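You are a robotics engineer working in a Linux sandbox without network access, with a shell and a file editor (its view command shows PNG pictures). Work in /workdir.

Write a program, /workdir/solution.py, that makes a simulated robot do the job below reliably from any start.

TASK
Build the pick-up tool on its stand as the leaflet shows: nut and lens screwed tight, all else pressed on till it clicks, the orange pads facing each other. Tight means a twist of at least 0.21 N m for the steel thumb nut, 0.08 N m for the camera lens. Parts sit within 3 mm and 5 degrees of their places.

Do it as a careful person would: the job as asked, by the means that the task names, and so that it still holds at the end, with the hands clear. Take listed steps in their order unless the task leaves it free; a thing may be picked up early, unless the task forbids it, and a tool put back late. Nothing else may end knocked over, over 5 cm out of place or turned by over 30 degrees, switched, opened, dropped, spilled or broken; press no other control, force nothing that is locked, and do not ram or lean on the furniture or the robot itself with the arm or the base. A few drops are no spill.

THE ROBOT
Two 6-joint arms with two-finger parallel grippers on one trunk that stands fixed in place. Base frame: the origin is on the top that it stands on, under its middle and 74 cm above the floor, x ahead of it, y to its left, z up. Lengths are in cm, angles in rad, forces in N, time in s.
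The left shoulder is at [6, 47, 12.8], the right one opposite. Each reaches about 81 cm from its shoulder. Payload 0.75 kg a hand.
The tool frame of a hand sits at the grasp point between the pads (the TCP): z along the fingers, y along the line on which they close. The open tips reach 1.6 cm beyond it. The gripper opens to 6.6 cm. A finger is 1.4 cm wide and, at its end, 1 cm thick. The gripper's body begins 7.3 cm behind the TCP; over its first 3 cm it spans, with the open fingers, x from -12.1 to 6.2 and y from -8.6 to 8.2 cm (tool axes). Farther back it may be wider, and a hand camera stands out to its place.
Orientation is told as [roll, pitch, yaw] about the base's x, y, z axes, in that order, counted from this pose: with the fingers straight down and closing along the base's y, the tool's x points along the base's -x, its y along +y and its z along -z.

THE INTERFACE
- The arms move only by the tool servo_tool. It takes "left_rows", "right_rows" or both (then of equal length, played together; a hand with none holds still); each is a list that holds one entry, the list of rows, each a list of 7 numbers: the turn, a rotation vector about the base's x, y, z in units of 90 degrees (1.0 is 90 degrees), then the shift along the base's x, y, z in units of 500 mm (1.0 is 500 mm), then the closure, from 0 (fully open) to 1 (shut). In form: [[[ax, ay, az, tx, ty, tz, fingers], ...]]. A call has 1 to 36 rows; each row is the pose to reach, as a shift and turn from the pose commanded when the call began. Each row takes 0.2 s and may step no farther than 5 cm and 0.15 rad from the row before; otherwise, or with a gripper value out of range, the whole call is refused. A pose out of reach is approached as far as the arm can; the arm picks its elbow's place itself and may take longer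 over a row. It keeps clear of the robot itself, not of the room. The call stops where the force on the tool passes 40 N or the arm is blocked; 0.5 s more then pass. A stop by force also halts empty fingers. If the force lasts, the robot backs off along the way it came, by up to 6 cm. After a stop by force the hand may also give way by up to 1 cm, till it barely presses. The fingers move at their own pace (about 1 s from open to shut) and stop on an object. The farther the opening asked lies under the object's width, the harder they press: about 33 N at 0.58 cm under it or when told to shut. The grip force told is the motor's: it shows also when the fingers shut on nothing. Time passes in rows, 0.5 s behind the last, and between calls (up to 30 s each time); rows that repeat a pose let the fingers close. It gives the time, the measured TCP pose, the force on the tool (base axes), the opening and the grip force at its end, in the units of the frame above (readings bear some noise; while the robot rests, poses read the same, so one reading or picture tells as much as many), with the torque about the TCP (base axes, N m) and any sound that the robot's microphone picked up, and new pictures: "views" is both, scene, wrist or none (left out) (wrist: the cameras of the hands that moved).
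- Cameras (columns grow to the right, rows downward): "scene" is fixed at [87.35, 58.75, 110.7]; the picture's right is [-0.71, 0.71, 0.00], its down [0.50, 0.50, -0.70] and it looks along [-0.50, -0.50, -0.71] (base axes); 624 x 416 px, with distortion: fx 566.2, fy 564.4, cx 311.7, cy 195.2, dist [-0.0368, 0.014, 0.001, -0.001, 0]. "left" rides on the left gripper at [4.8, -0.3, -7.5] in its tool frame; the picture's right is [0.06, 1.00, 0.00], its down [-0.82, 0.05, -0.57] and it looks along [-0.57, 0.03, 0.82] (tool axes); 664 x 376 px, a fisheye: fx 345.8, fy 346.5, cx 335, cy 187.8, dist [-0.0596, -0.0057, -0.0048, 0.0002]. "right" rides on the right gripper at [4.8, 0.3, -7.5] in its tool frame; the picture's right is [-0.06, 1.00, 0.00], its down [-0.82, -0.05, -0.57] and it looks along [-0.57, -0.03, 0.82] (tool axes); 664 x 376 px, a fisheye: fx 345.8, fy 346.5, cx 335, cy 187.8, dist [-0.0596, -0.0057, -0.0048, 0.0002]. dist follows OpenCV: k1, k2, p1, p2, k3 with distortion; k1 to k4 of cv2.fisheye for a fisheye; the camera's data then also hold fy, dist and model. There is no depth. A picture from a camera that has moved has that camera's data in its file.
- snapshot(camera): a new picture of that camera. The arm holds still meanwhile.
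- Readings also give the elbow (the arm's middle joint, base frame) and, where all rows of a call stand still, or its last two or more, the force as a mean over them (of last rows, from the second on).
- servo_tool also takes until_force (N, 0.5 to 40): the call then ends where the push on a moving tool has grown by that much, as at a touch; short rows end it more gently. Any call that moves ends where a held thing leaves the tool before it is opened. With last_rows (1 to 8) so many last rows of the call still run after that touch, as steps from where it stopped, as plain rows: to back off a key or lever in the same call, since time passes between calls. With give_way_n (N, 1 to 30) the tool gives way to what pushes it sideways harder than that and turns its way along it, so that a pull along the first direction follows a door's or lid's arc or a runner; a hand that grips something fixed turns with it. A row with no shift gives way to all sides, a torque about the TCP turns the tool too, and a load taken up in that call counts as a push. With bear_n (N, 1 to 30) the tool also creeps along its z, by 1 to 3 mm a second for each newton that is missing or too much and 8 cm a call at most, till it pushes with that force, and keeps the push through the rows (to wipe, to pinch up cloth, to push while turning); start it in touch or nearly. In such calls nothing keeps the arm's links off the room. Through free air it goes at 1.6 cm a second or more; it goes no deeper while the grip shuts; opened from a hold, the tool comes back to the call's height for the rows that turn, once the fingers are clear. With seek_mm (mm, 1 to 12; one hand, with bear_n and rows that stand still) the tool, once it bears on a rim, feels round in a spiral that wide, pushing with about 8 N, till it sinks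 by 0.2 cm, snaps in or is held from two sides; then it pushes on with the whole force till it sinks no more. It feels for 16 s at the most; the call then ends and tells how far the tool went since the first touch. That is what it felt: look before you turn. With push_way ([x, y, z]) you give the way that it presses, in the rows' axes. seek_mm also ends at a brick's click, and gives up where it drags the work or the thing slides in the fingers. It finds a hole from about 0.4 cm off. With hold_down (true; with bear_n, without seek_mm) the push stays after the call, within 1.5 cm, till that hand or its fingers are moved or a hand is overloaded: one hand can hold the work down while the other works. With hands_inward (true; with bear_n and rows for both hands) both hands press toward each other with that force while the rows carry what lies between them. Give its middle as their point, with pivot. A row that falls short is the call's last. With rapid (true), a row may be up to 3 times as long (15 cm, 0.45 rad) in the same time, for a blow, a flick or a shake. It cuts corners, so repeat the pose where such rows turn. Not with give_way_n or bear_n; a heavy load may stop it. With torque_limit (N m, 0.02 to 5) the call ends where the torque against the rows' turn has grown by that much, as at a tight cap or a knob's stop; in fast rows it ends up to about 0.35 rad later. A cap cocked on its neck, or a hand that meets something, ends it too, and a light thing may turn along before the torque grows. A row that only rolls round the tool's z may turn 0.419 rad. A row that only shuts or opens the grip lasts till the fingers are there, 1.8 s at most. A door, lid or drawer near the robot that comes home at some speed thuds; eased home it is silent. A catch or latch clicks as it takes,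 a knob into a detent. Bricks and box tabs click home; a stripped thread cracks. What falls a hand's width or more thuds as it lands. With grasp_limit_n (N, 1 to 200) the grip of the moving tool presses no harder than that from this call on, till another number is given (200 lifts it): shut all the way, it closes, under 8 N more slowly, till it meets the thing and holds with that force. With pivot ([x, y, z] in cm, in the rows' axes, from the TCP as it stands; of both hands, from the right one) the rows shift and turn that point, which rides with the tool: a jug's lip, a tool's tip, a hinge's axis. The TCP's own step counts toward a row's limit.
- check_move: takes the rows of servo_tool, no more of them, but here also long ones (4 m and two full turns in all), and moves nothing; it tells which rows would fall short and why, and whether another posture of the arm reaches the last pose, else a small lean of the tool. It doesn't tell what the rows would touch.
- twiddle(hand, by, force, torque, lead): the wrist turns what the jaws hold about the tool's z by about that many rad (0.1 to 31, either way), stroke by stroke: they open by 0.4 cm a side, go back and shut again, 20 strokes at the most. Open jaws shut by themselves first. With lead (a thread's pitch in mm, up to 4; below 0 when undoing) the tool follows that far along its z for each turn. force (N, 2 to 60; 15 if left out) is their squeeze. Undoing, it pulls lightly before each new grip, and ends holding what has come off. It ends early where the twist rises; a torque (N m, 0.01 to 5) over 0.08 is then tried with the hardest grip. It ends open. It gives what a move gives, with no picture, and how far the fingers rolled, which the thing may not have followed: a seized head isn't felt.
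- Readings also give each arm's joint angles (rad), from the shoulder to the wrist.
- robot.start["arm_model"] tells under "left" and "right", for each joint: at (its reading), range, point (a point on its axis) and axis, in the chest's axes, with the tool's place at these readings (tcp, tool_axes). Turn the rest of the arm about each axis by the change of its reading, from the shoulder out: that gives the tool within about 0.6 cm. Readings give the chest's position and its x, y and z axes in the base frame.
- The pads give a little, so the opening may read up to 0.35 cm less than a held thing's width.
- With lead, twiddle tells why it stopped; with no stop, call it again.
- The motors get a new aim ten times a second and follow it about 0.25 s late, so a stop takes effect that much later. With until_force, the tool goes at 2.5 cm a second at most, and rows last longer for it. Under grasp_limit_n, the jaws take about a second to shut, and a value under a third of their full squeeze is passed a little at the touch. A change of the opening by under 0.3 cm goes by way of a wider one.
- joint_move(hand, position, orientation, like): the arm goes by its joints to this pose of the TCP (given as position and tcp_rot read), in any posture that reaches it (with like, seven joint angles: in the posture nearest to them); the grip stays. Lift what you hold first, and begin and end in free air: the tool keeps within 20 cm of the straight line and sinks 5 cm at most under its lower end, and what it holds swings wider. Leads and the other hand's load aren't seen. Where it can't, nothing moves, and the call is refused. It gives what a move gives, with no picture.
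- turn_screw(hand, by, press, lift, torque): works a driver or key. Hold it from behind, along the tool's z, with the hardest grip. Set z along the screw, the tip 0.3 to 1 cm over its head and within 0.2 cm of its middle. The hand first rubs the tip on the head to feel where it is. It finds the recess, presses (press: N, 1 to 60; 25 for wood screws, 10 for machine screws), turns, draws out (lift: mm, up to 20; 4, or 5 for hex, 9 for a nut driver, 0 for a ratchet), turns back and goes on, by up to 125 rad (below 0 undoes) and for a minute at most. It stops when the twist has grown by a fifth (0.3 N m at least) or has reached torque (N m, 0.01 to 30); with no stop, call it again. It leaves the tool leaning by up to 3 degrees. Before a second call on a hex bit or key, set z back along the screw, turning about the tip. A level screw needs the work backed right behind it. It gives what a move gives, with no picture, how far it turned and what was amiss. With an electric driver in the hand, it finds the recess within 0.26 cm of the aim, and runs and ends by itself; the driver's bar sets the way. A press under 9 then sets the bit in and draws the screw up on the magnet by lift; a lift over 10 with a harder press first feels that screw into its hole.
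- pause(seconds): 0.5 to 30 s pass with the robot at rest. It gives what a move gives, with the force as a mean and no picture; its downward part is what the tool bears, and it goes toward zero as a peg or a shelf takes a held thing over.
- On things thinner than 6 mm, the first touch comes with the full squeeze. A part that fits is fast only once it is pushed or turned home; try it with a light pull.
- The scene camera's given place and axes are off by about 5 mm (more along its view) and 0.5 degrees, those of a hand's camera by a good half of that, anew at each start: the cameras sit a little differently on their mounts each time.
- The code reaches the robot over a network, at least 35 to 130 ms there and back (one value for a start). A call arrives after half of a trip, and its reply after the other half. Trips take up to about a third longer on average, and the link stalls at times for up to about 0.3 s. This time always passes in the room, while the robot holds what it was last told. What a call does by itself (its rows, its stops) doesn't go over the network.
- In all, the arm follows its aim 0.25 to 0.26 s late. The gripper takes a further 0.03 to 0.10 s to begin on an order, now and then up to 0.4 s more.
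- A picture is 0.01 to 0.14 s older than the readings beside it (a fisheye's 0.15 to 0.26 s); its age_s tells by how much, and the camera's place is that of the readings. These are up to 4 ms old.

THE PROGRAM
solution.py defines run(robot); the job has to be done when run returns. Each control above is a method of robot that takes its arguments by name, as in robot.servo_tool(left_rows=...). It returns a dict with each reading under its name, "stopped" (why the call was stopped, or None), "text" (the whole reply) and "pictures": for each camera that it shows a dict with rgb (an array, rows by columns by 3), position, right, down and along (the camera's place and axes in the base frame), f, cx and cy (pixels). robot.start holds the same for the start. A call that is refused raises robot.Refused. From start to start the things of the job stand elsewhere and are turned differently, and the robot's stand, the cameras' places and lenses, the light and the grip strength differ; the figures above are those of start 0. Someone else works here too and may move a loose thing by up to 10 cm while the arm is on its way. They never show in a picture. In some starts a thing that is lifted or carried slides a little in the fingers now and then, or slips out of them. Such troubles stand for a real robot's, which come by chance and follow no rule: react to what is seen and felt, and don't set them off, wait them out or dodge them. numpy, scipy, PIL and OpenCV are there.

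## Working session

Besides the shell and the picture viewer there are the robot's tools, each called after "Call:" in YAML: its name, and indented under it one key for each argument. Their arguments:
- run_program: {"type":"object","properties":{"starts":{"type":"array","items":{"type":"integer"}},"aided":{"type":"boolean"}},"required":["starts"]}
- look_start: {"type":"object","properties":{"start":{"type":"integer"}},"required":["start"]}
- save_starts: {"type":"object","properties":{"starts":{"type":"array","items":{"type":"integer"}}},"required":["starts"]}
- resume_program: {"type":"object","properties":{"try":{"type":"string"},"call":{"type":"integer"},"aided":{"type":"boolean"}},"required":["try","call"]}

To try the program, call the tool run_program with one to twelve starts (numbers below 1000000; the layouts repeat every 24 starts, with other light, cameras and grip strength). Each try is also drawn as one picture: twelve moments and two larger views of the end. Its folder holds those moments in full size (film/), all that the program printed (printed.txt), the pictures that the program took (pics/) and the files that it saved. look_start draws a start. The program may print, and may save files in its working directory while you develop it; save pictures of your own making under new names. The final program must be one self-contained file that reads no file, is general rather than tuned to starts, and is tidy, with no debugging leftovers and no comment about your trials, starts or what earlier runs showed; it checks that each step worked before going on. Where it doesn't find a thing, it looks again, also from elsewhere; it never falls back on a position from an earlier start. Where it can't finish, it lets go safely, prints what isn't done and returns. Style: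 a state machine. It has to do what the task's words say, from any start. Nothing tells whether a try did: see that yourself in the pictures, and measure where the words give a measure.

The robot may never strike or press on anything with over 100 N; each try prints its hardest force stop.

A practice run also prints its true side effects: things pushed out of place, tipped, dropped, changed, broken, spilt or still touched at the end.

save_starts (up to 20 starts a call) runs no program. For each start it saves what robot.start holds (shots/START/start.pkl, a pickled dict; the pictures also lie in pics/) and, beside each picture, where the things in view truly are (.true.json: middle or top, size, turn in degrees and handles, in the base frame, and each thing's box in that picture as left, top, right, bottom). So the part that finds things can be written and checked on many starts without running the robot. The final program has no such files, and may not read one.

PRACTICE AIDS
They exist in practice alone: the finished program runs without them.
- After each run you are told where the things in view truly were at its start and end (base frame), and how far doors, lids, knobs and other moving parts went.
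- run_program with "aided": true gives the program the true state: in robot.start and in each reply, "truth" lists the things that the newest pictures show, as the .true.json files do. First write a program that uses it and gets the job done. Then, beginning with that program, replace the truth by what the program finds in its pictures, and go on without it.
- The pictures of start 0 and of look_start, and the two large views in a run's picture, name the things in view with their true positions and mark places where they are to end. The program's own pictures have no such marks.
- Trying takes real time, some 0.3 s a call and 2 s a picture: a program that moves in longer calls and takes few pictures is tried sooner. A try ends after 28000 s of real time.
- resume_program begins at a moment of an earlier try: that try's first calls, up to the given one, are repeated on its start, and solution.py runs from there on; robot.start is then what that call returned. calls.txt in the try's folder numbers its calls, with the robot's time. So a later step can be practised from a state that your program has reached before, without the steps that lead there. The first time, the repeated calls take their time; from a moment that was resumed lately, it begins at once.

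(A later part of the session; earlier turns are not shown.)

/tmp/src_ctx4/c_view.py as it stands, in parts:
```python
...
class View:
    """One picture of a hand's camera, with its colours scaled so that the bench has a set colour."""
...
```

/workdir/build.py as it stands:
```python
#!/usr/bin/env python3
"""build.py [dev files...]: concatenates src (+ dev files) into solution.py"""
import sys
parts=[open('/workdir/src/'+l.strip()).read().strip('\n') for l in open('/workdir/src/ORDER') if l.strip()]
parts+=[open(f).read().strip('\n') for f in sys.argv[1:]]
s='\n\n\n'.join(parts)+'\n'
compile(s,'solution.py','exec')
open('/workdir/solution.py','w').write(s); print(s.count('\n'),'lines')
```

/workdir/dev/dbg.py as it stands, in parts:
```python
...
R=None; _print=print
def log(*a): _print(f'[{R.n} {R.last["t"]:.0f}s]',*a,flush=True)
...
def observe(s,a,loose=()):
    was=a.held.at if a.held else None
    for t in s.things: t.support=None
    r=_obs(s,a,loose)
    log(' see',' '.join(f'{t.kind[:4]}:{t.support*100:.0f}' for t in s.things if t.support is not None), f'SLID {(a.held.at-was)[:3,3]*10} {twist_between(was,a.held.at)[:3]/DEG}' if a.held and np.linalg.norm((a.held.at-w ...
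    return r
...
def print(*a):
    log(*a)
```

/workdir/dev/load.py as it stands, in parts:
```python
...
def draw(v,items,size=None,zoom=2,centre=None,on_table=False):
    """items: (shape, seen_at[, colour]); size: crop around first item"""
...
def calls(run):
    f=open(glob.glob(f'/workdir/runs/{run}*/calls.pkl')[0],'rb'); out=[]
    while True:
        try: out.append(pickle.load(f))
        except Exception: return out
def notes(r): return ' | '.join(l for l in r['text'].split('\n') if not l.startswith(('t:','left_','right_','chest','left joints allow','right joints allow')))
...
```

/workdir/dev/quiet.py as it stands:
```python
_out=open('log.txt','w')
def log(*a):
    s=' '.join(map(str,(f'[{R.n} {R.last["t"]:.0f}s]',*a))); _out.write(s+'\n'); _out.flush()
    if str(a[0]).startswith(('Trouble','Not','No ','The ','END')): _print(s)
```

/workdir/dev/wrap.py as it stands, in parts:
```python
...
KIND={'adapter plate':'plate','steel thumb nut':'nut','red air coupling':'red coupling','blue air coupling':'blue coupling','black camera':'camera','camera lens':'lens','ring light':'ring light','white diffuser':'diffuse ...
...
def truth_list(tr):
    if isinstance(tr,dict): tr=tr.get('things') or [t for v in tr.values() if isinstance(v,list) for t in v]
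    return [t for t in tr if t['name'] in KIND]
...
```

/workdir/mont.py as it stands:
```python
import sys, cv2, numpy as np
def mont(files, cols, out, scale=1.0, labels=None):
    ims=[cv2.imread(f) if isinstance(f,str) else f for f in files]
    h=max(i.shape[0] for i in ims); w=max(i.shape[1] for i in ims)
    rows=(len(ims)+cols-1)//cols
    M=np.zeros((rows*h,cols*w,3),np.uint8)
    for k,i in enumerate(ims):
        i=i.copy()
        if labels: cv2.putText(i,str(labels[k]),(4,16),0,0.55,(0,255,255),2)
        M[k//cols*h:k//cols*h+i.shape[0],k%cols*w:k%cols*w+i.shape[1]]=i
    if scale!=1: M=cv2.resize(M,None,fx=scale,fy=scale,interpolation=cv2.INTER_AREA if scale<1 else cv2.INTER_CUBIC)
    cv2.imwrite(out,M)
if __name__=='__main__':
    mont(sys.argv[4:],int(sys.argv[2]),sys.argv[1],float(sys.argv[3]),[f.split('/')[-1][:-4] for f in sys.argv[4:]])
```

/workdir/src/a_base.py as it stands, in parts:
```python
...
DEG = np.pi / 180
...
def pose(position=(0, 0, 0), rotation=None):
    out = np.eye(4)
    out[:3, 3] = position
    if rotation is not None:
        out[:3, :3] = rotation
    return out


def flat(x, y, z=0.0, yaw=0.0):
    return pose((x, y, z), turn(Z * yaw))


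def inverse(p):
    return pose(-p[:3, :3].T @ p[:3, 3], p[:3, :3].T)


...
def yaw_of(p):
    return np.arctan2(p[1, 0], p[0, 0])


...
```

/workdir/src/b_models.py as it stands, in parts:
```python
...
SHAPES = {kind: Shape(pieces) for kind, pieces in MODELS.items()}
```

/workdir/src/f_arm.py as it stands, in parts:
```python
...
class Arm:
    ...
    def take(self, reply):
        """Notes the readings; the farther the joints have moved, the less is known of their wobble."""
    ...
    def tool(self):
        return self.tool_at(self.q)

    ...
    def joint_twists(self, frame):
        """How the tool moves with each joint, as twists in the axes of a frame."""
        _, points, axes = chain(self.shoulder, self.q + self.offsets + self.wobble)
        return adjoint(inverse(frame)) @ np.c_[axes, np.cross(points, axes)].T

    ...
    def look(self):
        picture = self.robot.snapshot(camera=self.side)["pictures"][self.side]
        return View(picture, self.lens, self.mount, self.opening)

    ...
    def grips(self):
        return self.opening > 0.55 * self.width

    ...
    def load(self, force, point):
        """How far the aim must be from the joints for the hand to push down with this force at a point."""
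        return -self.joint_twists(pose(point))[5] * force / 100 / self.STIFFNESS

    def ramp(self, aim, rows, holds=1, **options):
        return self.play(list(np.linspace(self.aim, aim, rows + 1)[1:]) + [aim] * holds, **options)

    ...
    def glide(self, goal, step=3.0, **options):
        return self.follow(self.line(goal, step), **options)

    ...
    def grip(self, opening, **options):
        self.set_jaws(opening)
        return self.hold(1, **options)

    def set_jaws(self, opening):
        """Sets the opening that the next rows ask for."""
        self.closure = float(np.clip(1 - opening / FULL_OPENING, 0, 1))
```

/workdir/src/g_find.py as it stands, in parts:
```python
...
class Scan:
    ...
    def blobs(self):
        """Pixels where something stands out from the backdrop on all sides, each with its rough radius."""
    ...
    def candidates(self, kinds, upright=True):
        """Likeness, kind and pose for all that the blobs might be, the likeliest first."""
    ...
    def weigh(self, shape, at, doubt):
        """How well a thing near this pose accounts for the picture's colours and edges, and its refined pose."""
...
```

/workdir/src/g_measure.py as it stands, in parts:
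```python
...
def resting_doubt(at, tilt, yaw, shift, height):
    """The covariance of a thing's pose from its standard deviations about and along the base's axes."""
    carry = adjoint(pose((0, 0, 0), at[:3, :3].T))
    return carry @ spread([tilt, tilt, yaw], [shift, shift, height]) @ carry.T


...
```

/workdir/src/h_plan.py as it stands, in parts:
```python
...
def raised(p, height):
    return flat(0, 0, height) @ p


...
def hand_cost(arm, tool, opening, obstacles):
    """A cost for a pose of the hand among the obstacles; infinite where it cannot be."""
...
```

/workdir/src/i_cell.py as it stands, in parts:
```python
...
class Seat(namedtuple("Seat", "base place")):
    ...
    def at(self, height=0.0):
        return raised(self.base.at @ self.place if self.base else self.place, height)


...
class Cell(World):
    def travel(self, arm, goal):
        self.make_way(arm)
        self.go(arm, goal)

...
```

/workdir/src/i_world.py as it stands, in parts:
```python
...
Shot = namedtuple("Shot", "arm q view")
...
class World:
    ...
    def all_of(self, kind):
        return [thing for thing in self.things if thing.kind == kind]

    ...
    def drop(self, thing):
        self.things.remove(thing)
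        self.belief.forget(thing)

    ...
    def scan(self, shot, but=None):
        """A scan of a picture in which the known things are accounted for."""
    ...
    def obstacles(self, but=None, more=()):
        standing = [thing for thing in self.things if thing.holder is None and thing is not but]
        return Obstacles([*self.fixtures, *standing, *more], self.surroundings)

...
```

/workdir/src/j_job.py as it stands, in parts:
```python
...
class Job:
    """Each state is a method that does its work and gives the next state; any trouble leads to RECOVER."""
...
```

```bash
cd /workdir; grep -v " see " runs/036_start0/log.txt | cut -c1-150 | tail -n +131; grep " see " runs/036_start0/log.txt | cut -c1-190 | sed -n '36,60p'; python3 - <<'E'
exec(open('/workdir/dev/load.py').read())
C=calls('036_start0')
for n,name,kw,r in C:
    if n in (279,280,281,282,283,415,416,417): print(n,name,len(list(kw.values())[0][0]),[r[h+'_wrist_force'] for h in ('right' if n<300 else 'left',)],[r[h+'_torque'] for h in ('right' if n<300 else 'left',)],notes(r)[:200])
print([t for t in truth_list(C[314][3]['truth']) if 'camera' in t['name']])
E
```

```text
[500 908s]   ! snap 
[501 909s]  press True [-4.   0.1 -0.3 -0.2  0.3 -0.4]
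[502 910s]   ! pop 
[504 912s] CHECK finger CHOOSE [-0.2 -0.2 -0.2 -7.9  0.7 -1.3] true [24.2, 5.4] z9.1 yaw88.0 tilt7
[506 912s] == state503 real 1199s finger [14. -0.] l c10.1 w1.38 26/-12>-91/-12 (1s)
[509 920s]  merit finger 1.26
[520 943s]  lower 1.15 [ 1.3  0.2 12.1 -0.1  0.   0.1] lag [ 5  8  9 -2 -3  7]
[521 946s]  lower -0.05 [ 1.6  0.6  4.8 -0.6 -0.1  0. ] lag [ 3 18 11  1 -6  3]
[527 954s]  press False [ 1.6  0.9  4.6 -0.6 -0.2 -0.1]
[527 954s] Trouble: the finger does not click
[535 965s]  lower 1.15 [ 1.4  0.6 11.9 -0.2 -0.1 -0.3] lag [-4  8  8  4  0 -1]
[536 968s]  lower -0.05 [ 3.4  0.6 10.7 -1.1 -0.5 -0.1] lag [ -3  25  20   0 -12   4]
[537 979s]   ! snap stopped in row 3 (left hand): it sank and bears again, or is held from two sides
[538 981s]  lower -0.05 [-7.7 -4.6 16.2  0.1 -0.5 -0.4] lag [ -1  55  -6  -8 -39   0]
[541 984s] CHECK finger CHOOSE [-6.2 -3.1  0.5 -3.1 -1.2  0.6] true [23.9, 9.8] z9.7 yaw-92.0 tilt0
[545 990s] == state540 real 1303s ring light [  6. -30.] r c5.6 w5.78 88/0>164/0 (5s)
[548 995s]  merit ring light 1.12
[559 1014s]  lower 1.85 [ 0.2  0.  19.8 -0.4 -0.3  0.1] lag [-2 -2  3 -4  1  0]
[560 1018s]  lower -0.05 [ 0.1 -0.4  4.3 -0.5  0.1 -0.2] lag [ 4 19  7 -3 -6  2]
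[562 1020s]   ! snap 
[563 1022s]  press True [-0.  -0.2 -1.2 -0.   0.2 -0.3]
[566 1024s] CHECK ring light CHOOSE [ 0.  -0.4 -1.2  0.   0.2 -0.3] true [22.3, -5.6] z11.5 yaw58.0 tilt0
[568 1024s] == state565 real 1357s diffuser [13.  8.] r c10.2 w5.77 170/12>179/13 (5s)
[571 1032s]  merit diffuser 1.27
[582 1055s]  lower 1.05 [-0.8  0.4 11.3  0.2 -0.2 -0.2] lag [ 4 12  6 -1 -3  2]
[583 1057s]   ! snap 
[583 1057s]  lower -0.05 [ 0.  -0.2  1.  -0.2 -0.3  0.4] lag [ 3 17 -2 -1  4 10]
[586 1060s] CHECK diffuser CHOOSE [ 0.1 -0.3  0.8  0.3 -0.4  0.4] true [22.2, -5.6] z12.4 yaw-83.0 tilt0
[586 1060s] == state585 real 1401s FINISH (0s)
[588 1069s] The tool is built.
[588 1069s] END real 1406
[255 468s]  see red :66 stan:0 grip:62 cup:79 blue:78 came:65 fing:79 nut:81 lens:55 plat:78 
[261 480s]  see lens:49 
[263 482s]  see lens:51 
[271 497s]  see vacu:73 stan:71 grip:44 came:68 nut:71 lens:53 plat:79 fing:65 
[273 499s]  see vacu:72 red :0 stan:70 grip:27 came:66 nut:73 lens:53 plat:81 fing:66 
[314 577s]  see vacu:63 diff:76 stan:49 came:60 fing:63 nut:85 lens:45 plat:65 
[324 593s]  see diff:79 cup:72 rest:59 
[326 595s]  see cup:67 
[332 604s]  see vacu:57 red :24 stan:47 grip:58 cup:42 rest:50 came:66 nut:64 lens:45 plat:60 
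[334 606s]  see vacu:58 red :22 stan:45 grip:59 cup:48 rest:50 came:66 nut:59 lens:46 plat:62 
[347 626s]  see vacu:62 red :50 stan:44 grip:62 cup:44 rest:49 came:67 nut:69 lens:53 plat:63 
[349 628s]  see vacu:61 red :36 stan:43 grip:60 cup:47 rest:51 came:65 nut:63 lens:48 plat:61 
[362 647s]  see vacu:62 red :46 stan:49 grip:59 cup:44 rest:48 came:68 nut:68 lens:53 plat:59 
[364 649s]  see vacu:54 red :18 stan:40 grip:60 cup:59 rest:50 came:66 nut:58 lens:44 plat:69 
[371 660s]  see vacu:66 red :4 stan:47 grip:64 cup:59 cup:56 rest:49 came:67 nut:56 lens:42 plat:62 
[377 672s]  see diff:83 stan:33 cup:72 rest:50 plat:43 
[379 675s]  see cup:69 
[385 685s]  see vacu:68 diff:64 red :86 stan:57 grip:59 cup:87 cup:22 blue:86 came:41 fing:0 nut:76 plat:66 fing:69 SLID [-1.81  0.24  2.41] [-0.11 -1.78 -0.07]
[387 687s]  see vacu:60 diff:67 red :84 stan:0 grip:57 cup:86 blue:84 nut:55 plat:55 fing:71 
[394 699s]  see vacu:61 diff:71 red :86 stan:0 grip:63 cup:72 blue:84 fing:76 nut:51 plat:57 fing:74 
[403 714s]  see diff:0 red :76 stan:50 grip:56 blue:78 came:63 fing:45 nut:58 plat:60 fing:72 
[405 717s]  see diff:0 red :76 blue:78 fing:0 plat:66 fing:64 
[411 728s]  see vacu:68 diff:78 stan:75 grip:70 cup:66 cup:73 blue:59 came:77 fing:63 nut:2 lens:55 plat:75 fing:62 
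[413 731s]  see vacu:69 diff:85 stan:0 grip:69 cup:68 cup:71 came:59 fing:29 lens:56 plat:71 fing:64 
[426 750s]  see vacu:65 diff:78 stan:0 grip:17 cup:72 cup:79 blue:0 came:61 fing:59 lens:55 plat:70 fing:53 SLID [-0.88  0.49 -1.33] [-0.42  2.26  0.48]
279 servo_tool 10 [[-1.4, -1.4, -2.3]] [[-0.09, -0.06, -0.1]] 
280 servo_tool 1 [[-2.3, -2.6, 0.0]] [[-0.1, -0.04, -0.01]] 
281 servo_tool 1 [[0.3, 2.2, 1.5]] [[-0.16, 0.09, 0.09]] 
282 servo_tool 15 [[-1.5, -2.4, -0.2]] [[0.23, 0.03, 0.12]] heard: pop
283 servo_tool 1 [[-3.1, -5.6, -0.5]] [[0.27, -0.03, -0.01]] 
415 servo_tool 9 [[-1.0, -3.1, 4.1]] [[0.16, -0.01, 0.09]] 
416 servo_tool 4 [[-1.2, 0.2, 5.9]] [[0.01, -0.17, 0.07]] heard: snap, pop
417 servo_tool 4 [[0.1, -2.8, 12.0]] [[0.0, -0.21, 0.0]] 
[{'name': 'black camera', 'centre': [22.2, -5.7, 7.7], 'size': [4.0, 4.0, 5.0], 'yaw': 179.0, 'tilt': 0, 'foot_top_z': [5.2, 10.2]}, {'name': 'camera lens', 'centre': [22.2, -5.7, 11.5], 'size': [3.9, 3.9, 3.6], 'yaw': 57.0, 'tilt': 0, 'foot_top_z': [9.7, 13.3]}]
```

```bash
cd /workdir
cat > dev/y1.py <<'E'
def wrench(a,f,point): return a.joint_twists(pose(point))[3:].T@np.array(f,float)/100/a.STIFFNESS
def tr(a,kind):
    a.look(); log('   truth',[(t['centre'],t['yaw'],t['tilt'],t['foot_top_z'][0]) for t in truth_list(R.truth) if KIND[t['name']]==kind])
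def experiment(job,state):
    c=job.cell
    for kind,a in (('camera',c.arms[1]),('gripper body',c.arms[0])):
        part=c.all_of(kind)[0]; obs=c.obstacles()
        g,w=min(grips(part,0.0),key=lambda e:hand_cost(a,part.at@e[0],e[1]+1.2,obs)); T=part.at@g; P=T[:3,3]
        a.set_jaws(w+1.2); c.travel(a,raised(T,6)); c.observe(a); a.glide(raised(part.at@g,3),.6); c.observe(a); a.glide(part.at@g,.2); a.grip(0,grasp_limit_n=200)
        rest=a.q+a.sag; a.ramp(rest,2); z0=a.tool[:3,3].copy(); log('gripped',kind,a.opening,a.reply.get('heard'))
        def step(tag,aim):
            k=a.clicks; a.ramp(aim,2,1); log(' ',tag,'pos',((a.tool[:3,3]-z0)*10).round(1),'F',a.reply[a.side+'_wrist_force'],'T',a.reply[a.side+'_torque']); return a.clicks-k
        def repress():
            for lift in (0,.2,.4,.7):
                if lift:
                    a.free=False; a.glide(pose(z0+Z*lift,a.tool[:3,:3]),.1); log('  lifted',((a.tool[:3,3]-z0)*10).round(1)); a.ramp(rest,5)
                for F in (4,8,14,20):
                    if step(f'push{F}',rest+wrench(a,(0,0,-F),P))>0: a.ramp(rest,2); return
                a.ramp(rest,2)
            tr(a,kind)
        for name,d in (('up',Z),('toolx',T[:3,0]),('tooly',T[:3,1])):
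            for F in (2,4,6,8,10,13,16,20)[:8 if name=='up' else 6]:
                if step(f'{name}{F}',rest+wrench(a,d*F,P))<0:
                    tr(a,kind); a.ramp(rest,2); repress(); break
            a.ramp(rest,2)
        for T6 in (.1,.15,.2,.3,.4):
            if step(f'twist{T6}',rest+np.eye(6)[5]*T6/10.4)<0: tr(a,kind); a.ramp(rest,2); repress(); break
        a.ramp(rest,2); a.grip(w+1.2); a.free=False; a.glide(raised(a.tool,6),.7)
Job.run=experiment
E
echo "036_start0 254" > dev/resume.txt; python3 build.py dev/wrap.py dev/dbg.py dev/quiet.py dev/y1.py
```

```text
1989 lines
```

Call:
resume_program:
  try: "036_start0"
  call: 254
  aided: true

```text
start 0: the program ran to its end; ended at 581 s after 86 calls; force stops 2, the hardest at 50 N; side effects: none; picture: runs/037_start0/film.png
truly, at the start (base frame, cm): adapter plate middle [30.9, -27.9, 1.2], turned 90.0 degrees; steel thumb nut middle [14.1, -26.6, 1.0], turned 6.0 degrees; red air coupling middle [-3.2, 17.2, 1.3], turned -99.0 degrees; blue air coupling middle [36.2, 1.8, 1.3], turned 97.0 degrees; black camera middle [9.1, -5.8, 2.5], turned -27.0 degrees; camera lens middle [21.7, -17.2, 1.8], turned 10.0 degrees; ring light middle [5.6, -30.5, 0.8], turned -20.0 degrees; white diffuser middle [12.5, 7.7, 0.6], turned -93.0 degrees; gripper body middle [5.9, 21.1, 2.0], turned 51.0 degrees; vacuum block middle [21.9, 16.2, 3.1], turned -149.0 degrees; gripper finger middle [36.6, -2.0, 2.2], turned -12.0 degrees; suction cup middle [9.9, 29.3, 1.0], turned 104.0 degrees; gripper finger middle [13.4, -0.3, 2.2], turned 26.0 degrees; suction cup middle [33.1, 13.3, 1.0], turned -17.0 degrees; finger rest middle [20.8, 26.0, 0.7], turned 90.0 degrees
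truly, at the end (base frame, cm): adapter plate middle [23.2, 13.9, 3.9], turned 90.0 degrees; steel thumb nut middle [14.1, -26.6, 1.0], turned 6.0 degrees; red air coupling middle [25.8, -1.2, 2.1], turned 109.0 degrees; blue air coupling middle [25.9, 2.3, 2.1], turned 108.0 degrees; black camera middle [9.1, -5.8, 2.5], turned -27.0 degrees; camera lens middle [21.7, -17.2, 1.8], turned 10.0 degrees; ring light middle [5.6, -30.5, 0.8], turned -20.0 degrees; white diffuser middle [12.5, 7.7, 0.6], turned -93.0 degrees; gripper body middle [5.9, 21.1, 2.0], turned 51.0 degrees; vacuum block middle [21.4, 23.8, 3.1], turned -180.0 degrees; gripper finger middle [36.6, -2.0, 2.2], turned -12.0 degrees; suction cup middle [9.9, 29.3, 1.0], turned 104.0 degrees; gripper finger middle [13.4, -0.3, 2.2], turned 26.0 degrees; suction cup middle [33.1, 13.3, 1.0], turned -17.0 degrees; finger rest middle [20.4, 29.2, 0.7], turned 91.0 degrees; leaflet middle [-17.5, 10.3, 13.3], turned 87.0 degrees
[340 581s] END real 86
```

```bash
cd /workdir; d=$(ls -d runs/* | tail -1); grep -v " see " $d/log.txt | cut -c1-130 | sed 's/^\[[0-9]* [0-9]*s\] *//'
```

```text
reset_aim
reset_aim
gripped camera 0.01 None
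up2 pos [-0.7  0.3  0. ] F [1.1, 3.4, 0.1] T [-0.09, -0.03, -0.06]
up4 pos [-1.1 -0.7  0.2] F [-1.3, -2.5, -2.5] T [0.08, -0.13, -0.03]
up6 pos [-0.6  0.6  0.4] F [1.0, 5.8, -1.4] T [-0.1, 0.06, -0.02]
up8 pos [-0.8  0.3  0.7] F [0.9, -0.2, -3.8] T [0.14, -0.01, 0.0]
up10 pos [-0.2  1.2  2.1] F [0.2, -2.5, -5.6] T [0.13, 0.01, 0.0]
up13 pos [0.4 1.7 4.9] F [0.1, 1.4, -5.5] T [0.01, 0.09, 0.07]
up16 pos [0.4 3.4 9. ] F [0.4, 3.1, -4.1] T [-0.09, -0.03, -0.03]
up20 pos [ 1.7  4.2 12.3] F [-0.8, -1.4, -5.3] T [-0.06, 0.07, 0.05]
toolx2 pos [-12.3   4.5   3.4] F [0.6, -1.5, 2.5] T [0.05, -0.11, 0.04]
toolx4 pos [-25.9   8.3   2.9] F [2.9, 3.5, 2.5] T [-0.14, -0.04, 0.04]
toolx6 pos [-41.   11.5   3.1] F [-1.2, -5.6, 1.5] T [0.12, -0.1, 0.17]
toolx8 pos [-55.9  16.4   3.7] F [0.3, 0.5, 2.7] T [-0.13, -0.04, 0.16]
toolx10 pos [-71.6  20.3   3.9] F [1.5, 2.8, 3.2] T [-0.14, -0.08, 0.07]
toolx13 pos [-92.9  24.7   5.9] F [1.8, 4.4, 2.0] T [0.01, -0.04, 0.06]
tooly2 pos [-3.   3.   1.1] F [-0.2, -1.9, 0.8] T [-0.19, -0.04, -0.12]
tooly4 pos [-6.6  6.   1.3] F [0.1, -2.8, 0.3] T [-0.14, -0.03, -0.07]
tooly6 pos [-10.8   8.6   1.4] F [-1.6, -5.2, -1.3] T [-0.17, -0.03, -0.06]
tooly8 pos [-15.1  13.4   1.8] F [-2.3, -6.9, -1.3] T [-0.16, -0.04, -0.06]
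tooly10 pos [-19.6  17.3   2.5] F [-1.1, -7.0, -1.6] T [-0.14, -0.06, -0.07]
tooly13 pos [-25.4  23.9   3.4] F [-1.5, -4.9, -2.1] T [-0.16, -0.03, -0.1]
twist0.1 pos [-0.6  1.1  2.9] F [1.0, 0.4, 3.0] T [-0.18, -0.03, 0.14]
twist0.15 pos [-0.5  1.2  2.7] F [1.6, 3.5, 2.8] T [-0.13, 0.01, 0.1]
twist0.2 pos [-0.5  1.   2.5] F [1.0, 3.4, 3.9] T [-0.15, 0.0, 0.18]
twist0.3 pos [-0.6  1.2  2.4] F [2.4, 5.6, 2.4] T [-0.13, 0.0, 0.18]
twist0.4 pos [-0.5  1.3  2.3] F [2.2, 4.9, 2.3] T [-0.14, 0.0, 0.13]
gripped gripper body 0.01 None
up2 pos [-0.3  0.3  0.2] F [-2.2, 2.9, -2.1] T [-0.03, 0.01, -0.11]
up4 pos [-0.5 -0.6  0.2] F [-0.6, -0.4, -1.0] T [0.13, -0.02, -0.02]
up6 pos [-0.3 -1.   1.5] F [-4.0, 4.3, -4.3] T [-0.11, -0.15, 0.01]
up8 pos [ 0.5 -2.4  2.9] F [0.9, -1.1, -3.0] T [0.14, -0.01, 0.08]
up10 pos [ 0.6 -2.6  4. ] F [2.5, -5.9, -2.8] T [0.14, 0.0, -0.08]
up13 pos [ 0.7 -3.   5.8] F [0.3, -2.0, -4.9] T [0.06, -0.05, -0.13]
up16 pos [ 0.9 -3.7 10.3] F [-0.1, -2.7, -4.3] T [0.02, 0.07, -0.07]
up20 pos [ 1.9 -5.2 14.2] F [-1.2, 1.7, -5.3] T [-0.13, -0.03, -0.07]
toolx2 pos [5.3 2.2 4.3] F [0.6, -3.0, 3.0] T [-0.03, 0.02, 0.06]
toolx4 pos [10.7  8.7  3.5] F [-1.2, -0.6, 1.3] T [-0.14, 0.0, 0.16]
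toolx6 pos [15.9 13.2  2.5] F [-0.3, -1.7, 2.5] T [-0.11, -0.03, 0.11]
toolx8 pos [21.2 20.   2.1] F [-0.6, 0.4, 2.6] T [-0.14, 0.0, 0.15]
toolx10 pos [26.5 26.3  0.8] F [-2.1, 0.3, 1.6] T [-0.2, -0.03, 0.14]
toolx13 pos [36.  36.3 -0.8] F [0.6, -3.5, 2.2] T [-0.12, 0.01, 0.12]
tooly2 pos [10.   7.8 -1.4] F [-2.6, 4.5, -2.8] T [0.07, 0.13, -0.05]
tooly4 pos [23.5 12.7 -0.3] F [-3.9, 8.1, -1.1] T [0.13, 0.14, -0.14]
tooly6 pos [36.5 17.3  0.7] F [-4.0, 6.4, -1.7] T [0.11, 0.13, -0.1]
tooly8 pos [48.3 21.4  1.9] F [-3.6, 5.8, -1.0] T [0.02, 0.08, -0.09]
tooly10 pos [60.6 27.3  2.7] F [-3.4, 5.4, -1.6] T [-0.16, 0.04, -0.12]
tooly13 pos [78.1 37.2  4.1] F [-2.6, 2.8, -1.6] T [0.05, 0.13, -0.06]
twist0.1 pos [1.6 0.3 0.8] F [3.1, -5.0, 1.2] T [-0.02, -0.08, 0.08]
twist0.15 pos [1.4 0.4 0.6] F [0.2, -1.4, -0.9] T [-0.07, -0.14, 0.1]
twist0.2 pos [1.  0.2 0.9] F [-0.3, -1.3, 0.2] T [-0.1, -0.11, 0.07]
twist0.3 pos [0.6 0.7 0.9] F [-2.0, 2.9, -0.1] T [-0.09, -0.12, 0.15]
twist0.4 pos [0.2 1.6 0.9] F [-4.5, 7.1, -1.3] T [-0.05, -0.12, 0.09]
END real 86
```

```bash
cd /workdir; ls runs/037_start0 | head -20; head -c 1500 runs/037_start0/calls.txt; echo; sed -n '28,70p' runs/036_start0/calls.txt | cut -c1-110 > /tmp/a; sed -n '28,70p' runs/037_start0/calls.txt | cut -c1-110 > /tmp/b; paste -d'|' <(cut -c1-60 /tmp/a) <(cut -c1-60 /tmp/b) | head -44
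```

```text
calls.pkl
calls.txt
film
film.png
log.txt
pics
printed.txt
solution.py
1 0.1 s check_move
2 2.5 s servo_tool
3 2.6 s check_move
4 5.6 s servo_tool
5 5.6 s snapshot
6 9.2 s check_move
7 11.5 s servo_tool
8 11.6 s snapshot
9 14.7 s check_move
10 18.8 s servo_tool
11 18.9 s snapshot
12 21.9 s check_move
13 26.4 s servo_tool
14 26.5 s snapshot
15 29.6 s check_move
16 35.6 s servo_tool
17 35.6 s check_move
18 41.6 s servo_tool
19 41.6 s snapshot
20 45.5 s check_move
21 50.1 s servo_tool
22 50.1 s snapshot
23 53.2 s check_move
24 57.1 s servo_tool
25 57.2 s snapshot
26 61.0 s check_move
27 63.4 s servo_tool
28 63.5 s snapshot
29 82.3 s check_move
30 82.4 s check_move
31 85.5 s servo_tool
32 85.6 s snapshot
33 87.4 s check_move
34 87.5 s check_move
35 87.6 s check_move
36 94.6 s servo_tool
37 94.6 s snapshot
38 97.0 s servo_tool
39 97.1 s snapshot
40 99.7 s servo_tool
41 100.9 s servo_tool
42 102.4 s servo_tool
43 102.6 s check_move
44 105.9 s servo_tool
45 106.0 s snapshot
46 107.8 s servo_tool
47 107.9 s snapshot
48 111.2 s servo_tool
49 113.6 s servo_tool
50 116.5 s servo_tool
51 119.3 s servo_tool
52 122.7 s servo_tool
53 124.0 s servo_tool
54 125.5 s servo_tool
55 126.8 s servo_tool
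56 128.2 s servo_tool
57 129.6 s servo_tool
58 130.7 s servo_tool
59 131.7 s servo_tool
60 133.4 s servo_tool
61 133.5 s snapshot
62 134.1 s check_move
63 134.2 s check_move
64 134.3 s check_move
65 139.1 s servo_tool
66 139.1 s snapshot
67 141.5 s servo_tool
68 141.6 s snapshot
69 144.0 s servo_tool
70 145.2 s servo_tool
71 146.7 s servo_tool
72 146.8 s check_move
73 
28 63.9 s snapshot|28 63.5 s snapshot
29 82.8 s check_move|29 82.3 s check_move
30 82.8 s check_move|30 82.4 s check_move
31 86.0 s servo_tool|31 85.5 s servo_tool
32 86.1 s snapshot|32 85.6 s snapshot
33 87.9 s check_move|33 87.4 s check_move
34 88.0 s check_move|34 87.5 s check_move
35 88.1 s check_move|35 87.6 s check_move
36 95.1 s servo_tool|36 94.6 s servo_tool
37 95.2 s snapshot|37 94.6 s snapshot
38 97.5 s servo_tool|38 97.0 s servo_tool
39 97.6 s snapshot|39 97.1 s snapshot
40 100.3 s servo_tool|40 99.7 s servo_tool
41 101.4 s servo_tool|41 100.9 s servo_tool
42 103.0 s servo_tool|42 102.4 s servo_tool
43 103.1 s check_move|43 102.6 s check_move
44 106.5 s servo_tool|44 105.9 s servo_tool
45 106.5 s snapshot|45 106.0 s snapshot
46 108.4 s servo_tool|46 107.8 s servo_tool
47 108.5 s snapshot|47 107.9 s snapshot
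48 111.8 s servo_tool|48 111.2 s servo_tool
49 114.2 s servo_tool|49 113.6 s servo_tool
50 117.1 s servo_tool|50 116.5 s servo_tool
51 119.9 s servo_tool|51 119.3 s servo_tool
52 123.3 s servo_tool|52 122.7 s servo_tool
53 124.7 s servo_tool|53 124.0 s servo_tool
54 126.0 s servo_tool|54 125.5 s servo_tool
55 127.4 s servo_tool|55 126.8 s servo_tool
56 128.7 s servo_tool|56 128.2 s servo_tool
57 130.1 s servo_tool|57 129.6 s servo_tool
58 131.3 s servo_tool|58 130.7 s servo_tool
59 132.2 s servo_tool|59 131.7 s servo_tool
60 134.0 s servo_tool|60 133.4 s servo_tool
61 134.1 s snapshot|61 133.5 s snapshot
62 134.7 s check_move|62 134.1 s check_move
63 134.8 s check_move|63 134.2 s check_move
64 134.9 s check_move|64 134.3 s check_move
65 139.7 s servo_tool|65 139.1 s servo_tool
66 139.7 s snapshot|66 139.1 s snapshot
67 142.1 s servo_tool|67 141.5 s servo_tool
68 142.2 s snapshot|68 141.6 s snapshot
69 144.6 s servo_tool|69 144.0 s servo_tool
70 145.6 s servo_tool|70 145.2 s servo_tool
```

View /workdir/runs/037_start0/film.png

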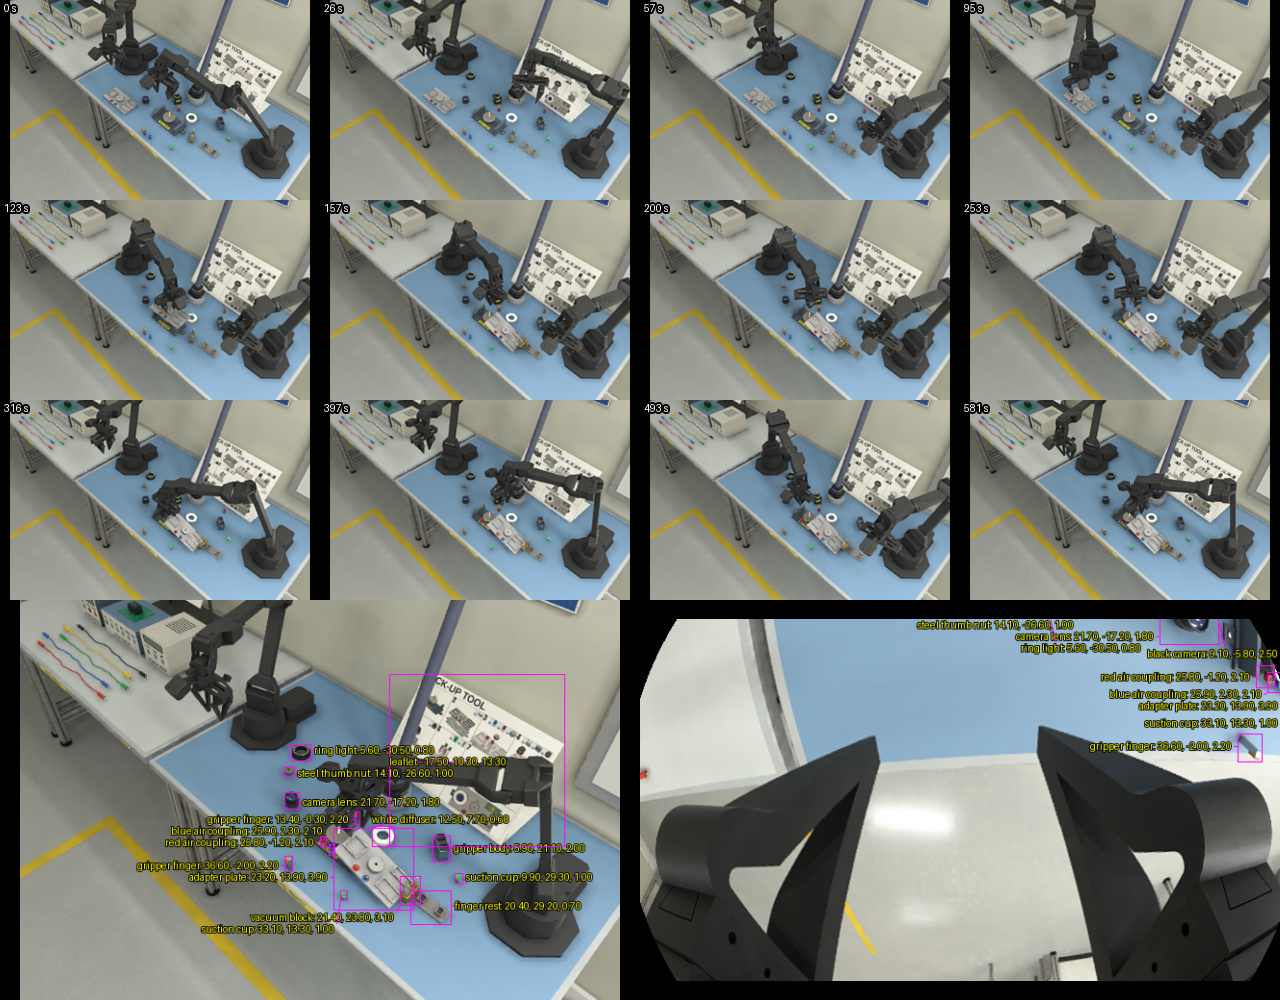

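```bash
cd /workdir
cat >> dev/load.py <<'E'
def job_of(run,n=None):
    import types
    m=types.ModuleType('<run_path>'); m.__dict__.update(globals()); sys.modules['<run_path>']=m
    fs=sorted(glob.glob(f'/workdir/runs/{run}*/state*.pkl'),key=lambda f:int(f.split('state')[-1][:-4]))
    f=[f for f in fs if n is None or int(f.split('state')[-1][:-4])<=n] or fs[:1]
    j=pickle.load(open(f[-1],'rb'))
    for t in j.cell.things+j.cell.fixtures: t.shape=SHAPES[t.kind]
    return j
def shot_of(W,C,n):
    _,name,kw,r=C[n]; a=W.arms[kw['camera']=='right']; last=[c[3] for c in C[:n] if 'left_position' in c[3]][-1]; a.take(last)
    v=View(r['pictures'][a.side],a.lens,a.mount,a.opening); v.rgb=r['pictures'][a.side]['rgb']; return Shot(a,a.q,v)
E
cat > dev/t29.py <<'E'
exec(open('/workdir/dev/load.py').read())
C=calls('036_start4'); W=job_of('036_start4').cell; W.drop(W.all_of('plate')[0]); ims=[]
for n in (42,46):
    s=shot_of(W,C,n); sc=W.scan(s); sh=SHAPES['plate']; at=flat(6.3,30.1,0,-84*DEG)
    print(n,'true merit',sc.weigh(sh,at,resting_doubt(at,1.5,8,.5,.6))[0],[(p,r) for p,r in sc.blobs() if r>50])
    K=sc.candidates(['plate']); print([(round(float(l),2),a[:2,3],round(yaw_of(a)/DEG),round(sc.weigh(sh,a,resting_doubt(a,1.5,8,.5,.6))[0],2)) for l,k,a in K])
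    ims.append(draw(s.view,[(sh,inverse(sc.camera)@a) for l,k,a in K[:1]],zoom=1))
cv2.imwrite('/workdir/v/a.png',np.hstack(ims))
E
python3 dev/t29.py
```

```text
42 true merit 1.1991644503505297 [(array([64., 32.]), 52.8), (array([288.,  80.]), 52.8), (array([512.,  64.]), 105.6)]
[]
46 true merit 1.201164866744576 [(array([64., 32.]), 52.8), (array([272.,  80.]), 52.8), (array([480.,  64.]), 105.6)]
[(0.84, array([ 6.1 , 27.79]), -85, np.float64(1.03)), (0.57, array([-3.13, -2.48]), 25, np.float64(0.64))]
```

View /workdir/v/a.png

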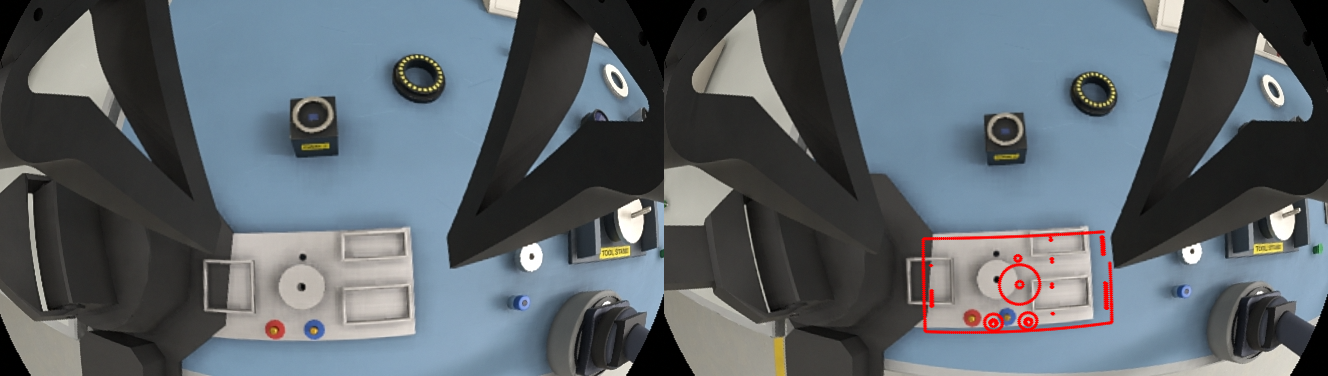

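```bash
cd /workdir && wc -l src/*.py && cat src/ORDER && cat build.py && ls dev runs
```

```text
   81 src/a_base.py
   69 src/b_models.py
  113 src/b_shape.py
  189 src/c_view.py
   33 src/d_kin.py
   74 src/e_belief.py
  188 src/f_arm.py
  212 src/g_find.py
   99 src/g_measure.py
  167 src/h_plan.py
  327 src/i_cell.py
  134 src/i_world.py
  135 src/j_job.py
 1821 total
a_base.py
b_shape.py
b_models.py
c_view.py
d_kin.py
e_belief.py
f_arm.py
g_measure.py
h_plan.py
g_find.py
i_world.py
i_cell.py
j_job.py
#!/usr/bin/env python3
"""build.py [dev files...]: concatenates src (+ dev files) into solution.py"""
import sys
parts=[open('/workdir/src/'+l.strip()).read().strip('\n') for l in open('/workdir/src/ORDER') if l.strip()]
parts+=[open(f).read().strip('\n') for f in sys.argv[1:]]
s='\n\n\n'.join(parts)+'\n'
compile(s,'solution.py','exec')
open('/workdir/solution.py','w').write(s); print(s.count('\n'),'lines')
dev:
crop.py
dbg.py
dims.py
e1.py
e2.py
fing.py
geo.py
lib0.py
load.py
quiet.py
resume.txt
t1.py
t10.py
t11.py
t12.py
t13.py
t14.py
t15.py
t16.py
t17.py
t18.py
t19.py
t2.py
t20.py
t21.py
t22.py
t23.py
t24.py
t25.py
t26.py
t27.py
t28.py
t29.py
t3.py
t4.py
t5.py
t6.py
t7.py
t8.py
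t9.py
truths.py
wrap.py
x1.py
x2.py
x3.py
x3a.py
x3b.py
x4.py
x5.py
x6.py
x_left.pkl
xs.pkl
y1.py

runs:
002_start1
004_start1
005_start2
006_start2
007_start2
008_start2
009_start2
010_start2
011_start2
012_start2
013_start2
014_start2
015_start2
016_start2
017_start2
018_start2
019_start2
020_start2
021_start2
022_start2
023_start2
024_start2
025_start2
026_start2
027_start2
028_start2
029_start2
030_start2
031_start2
032_start2
033_start2
034_start2
035_start0
035_start13
035_start3
035_start4
035_start8
035_start9
036_start0
036_start4
037_start0
```

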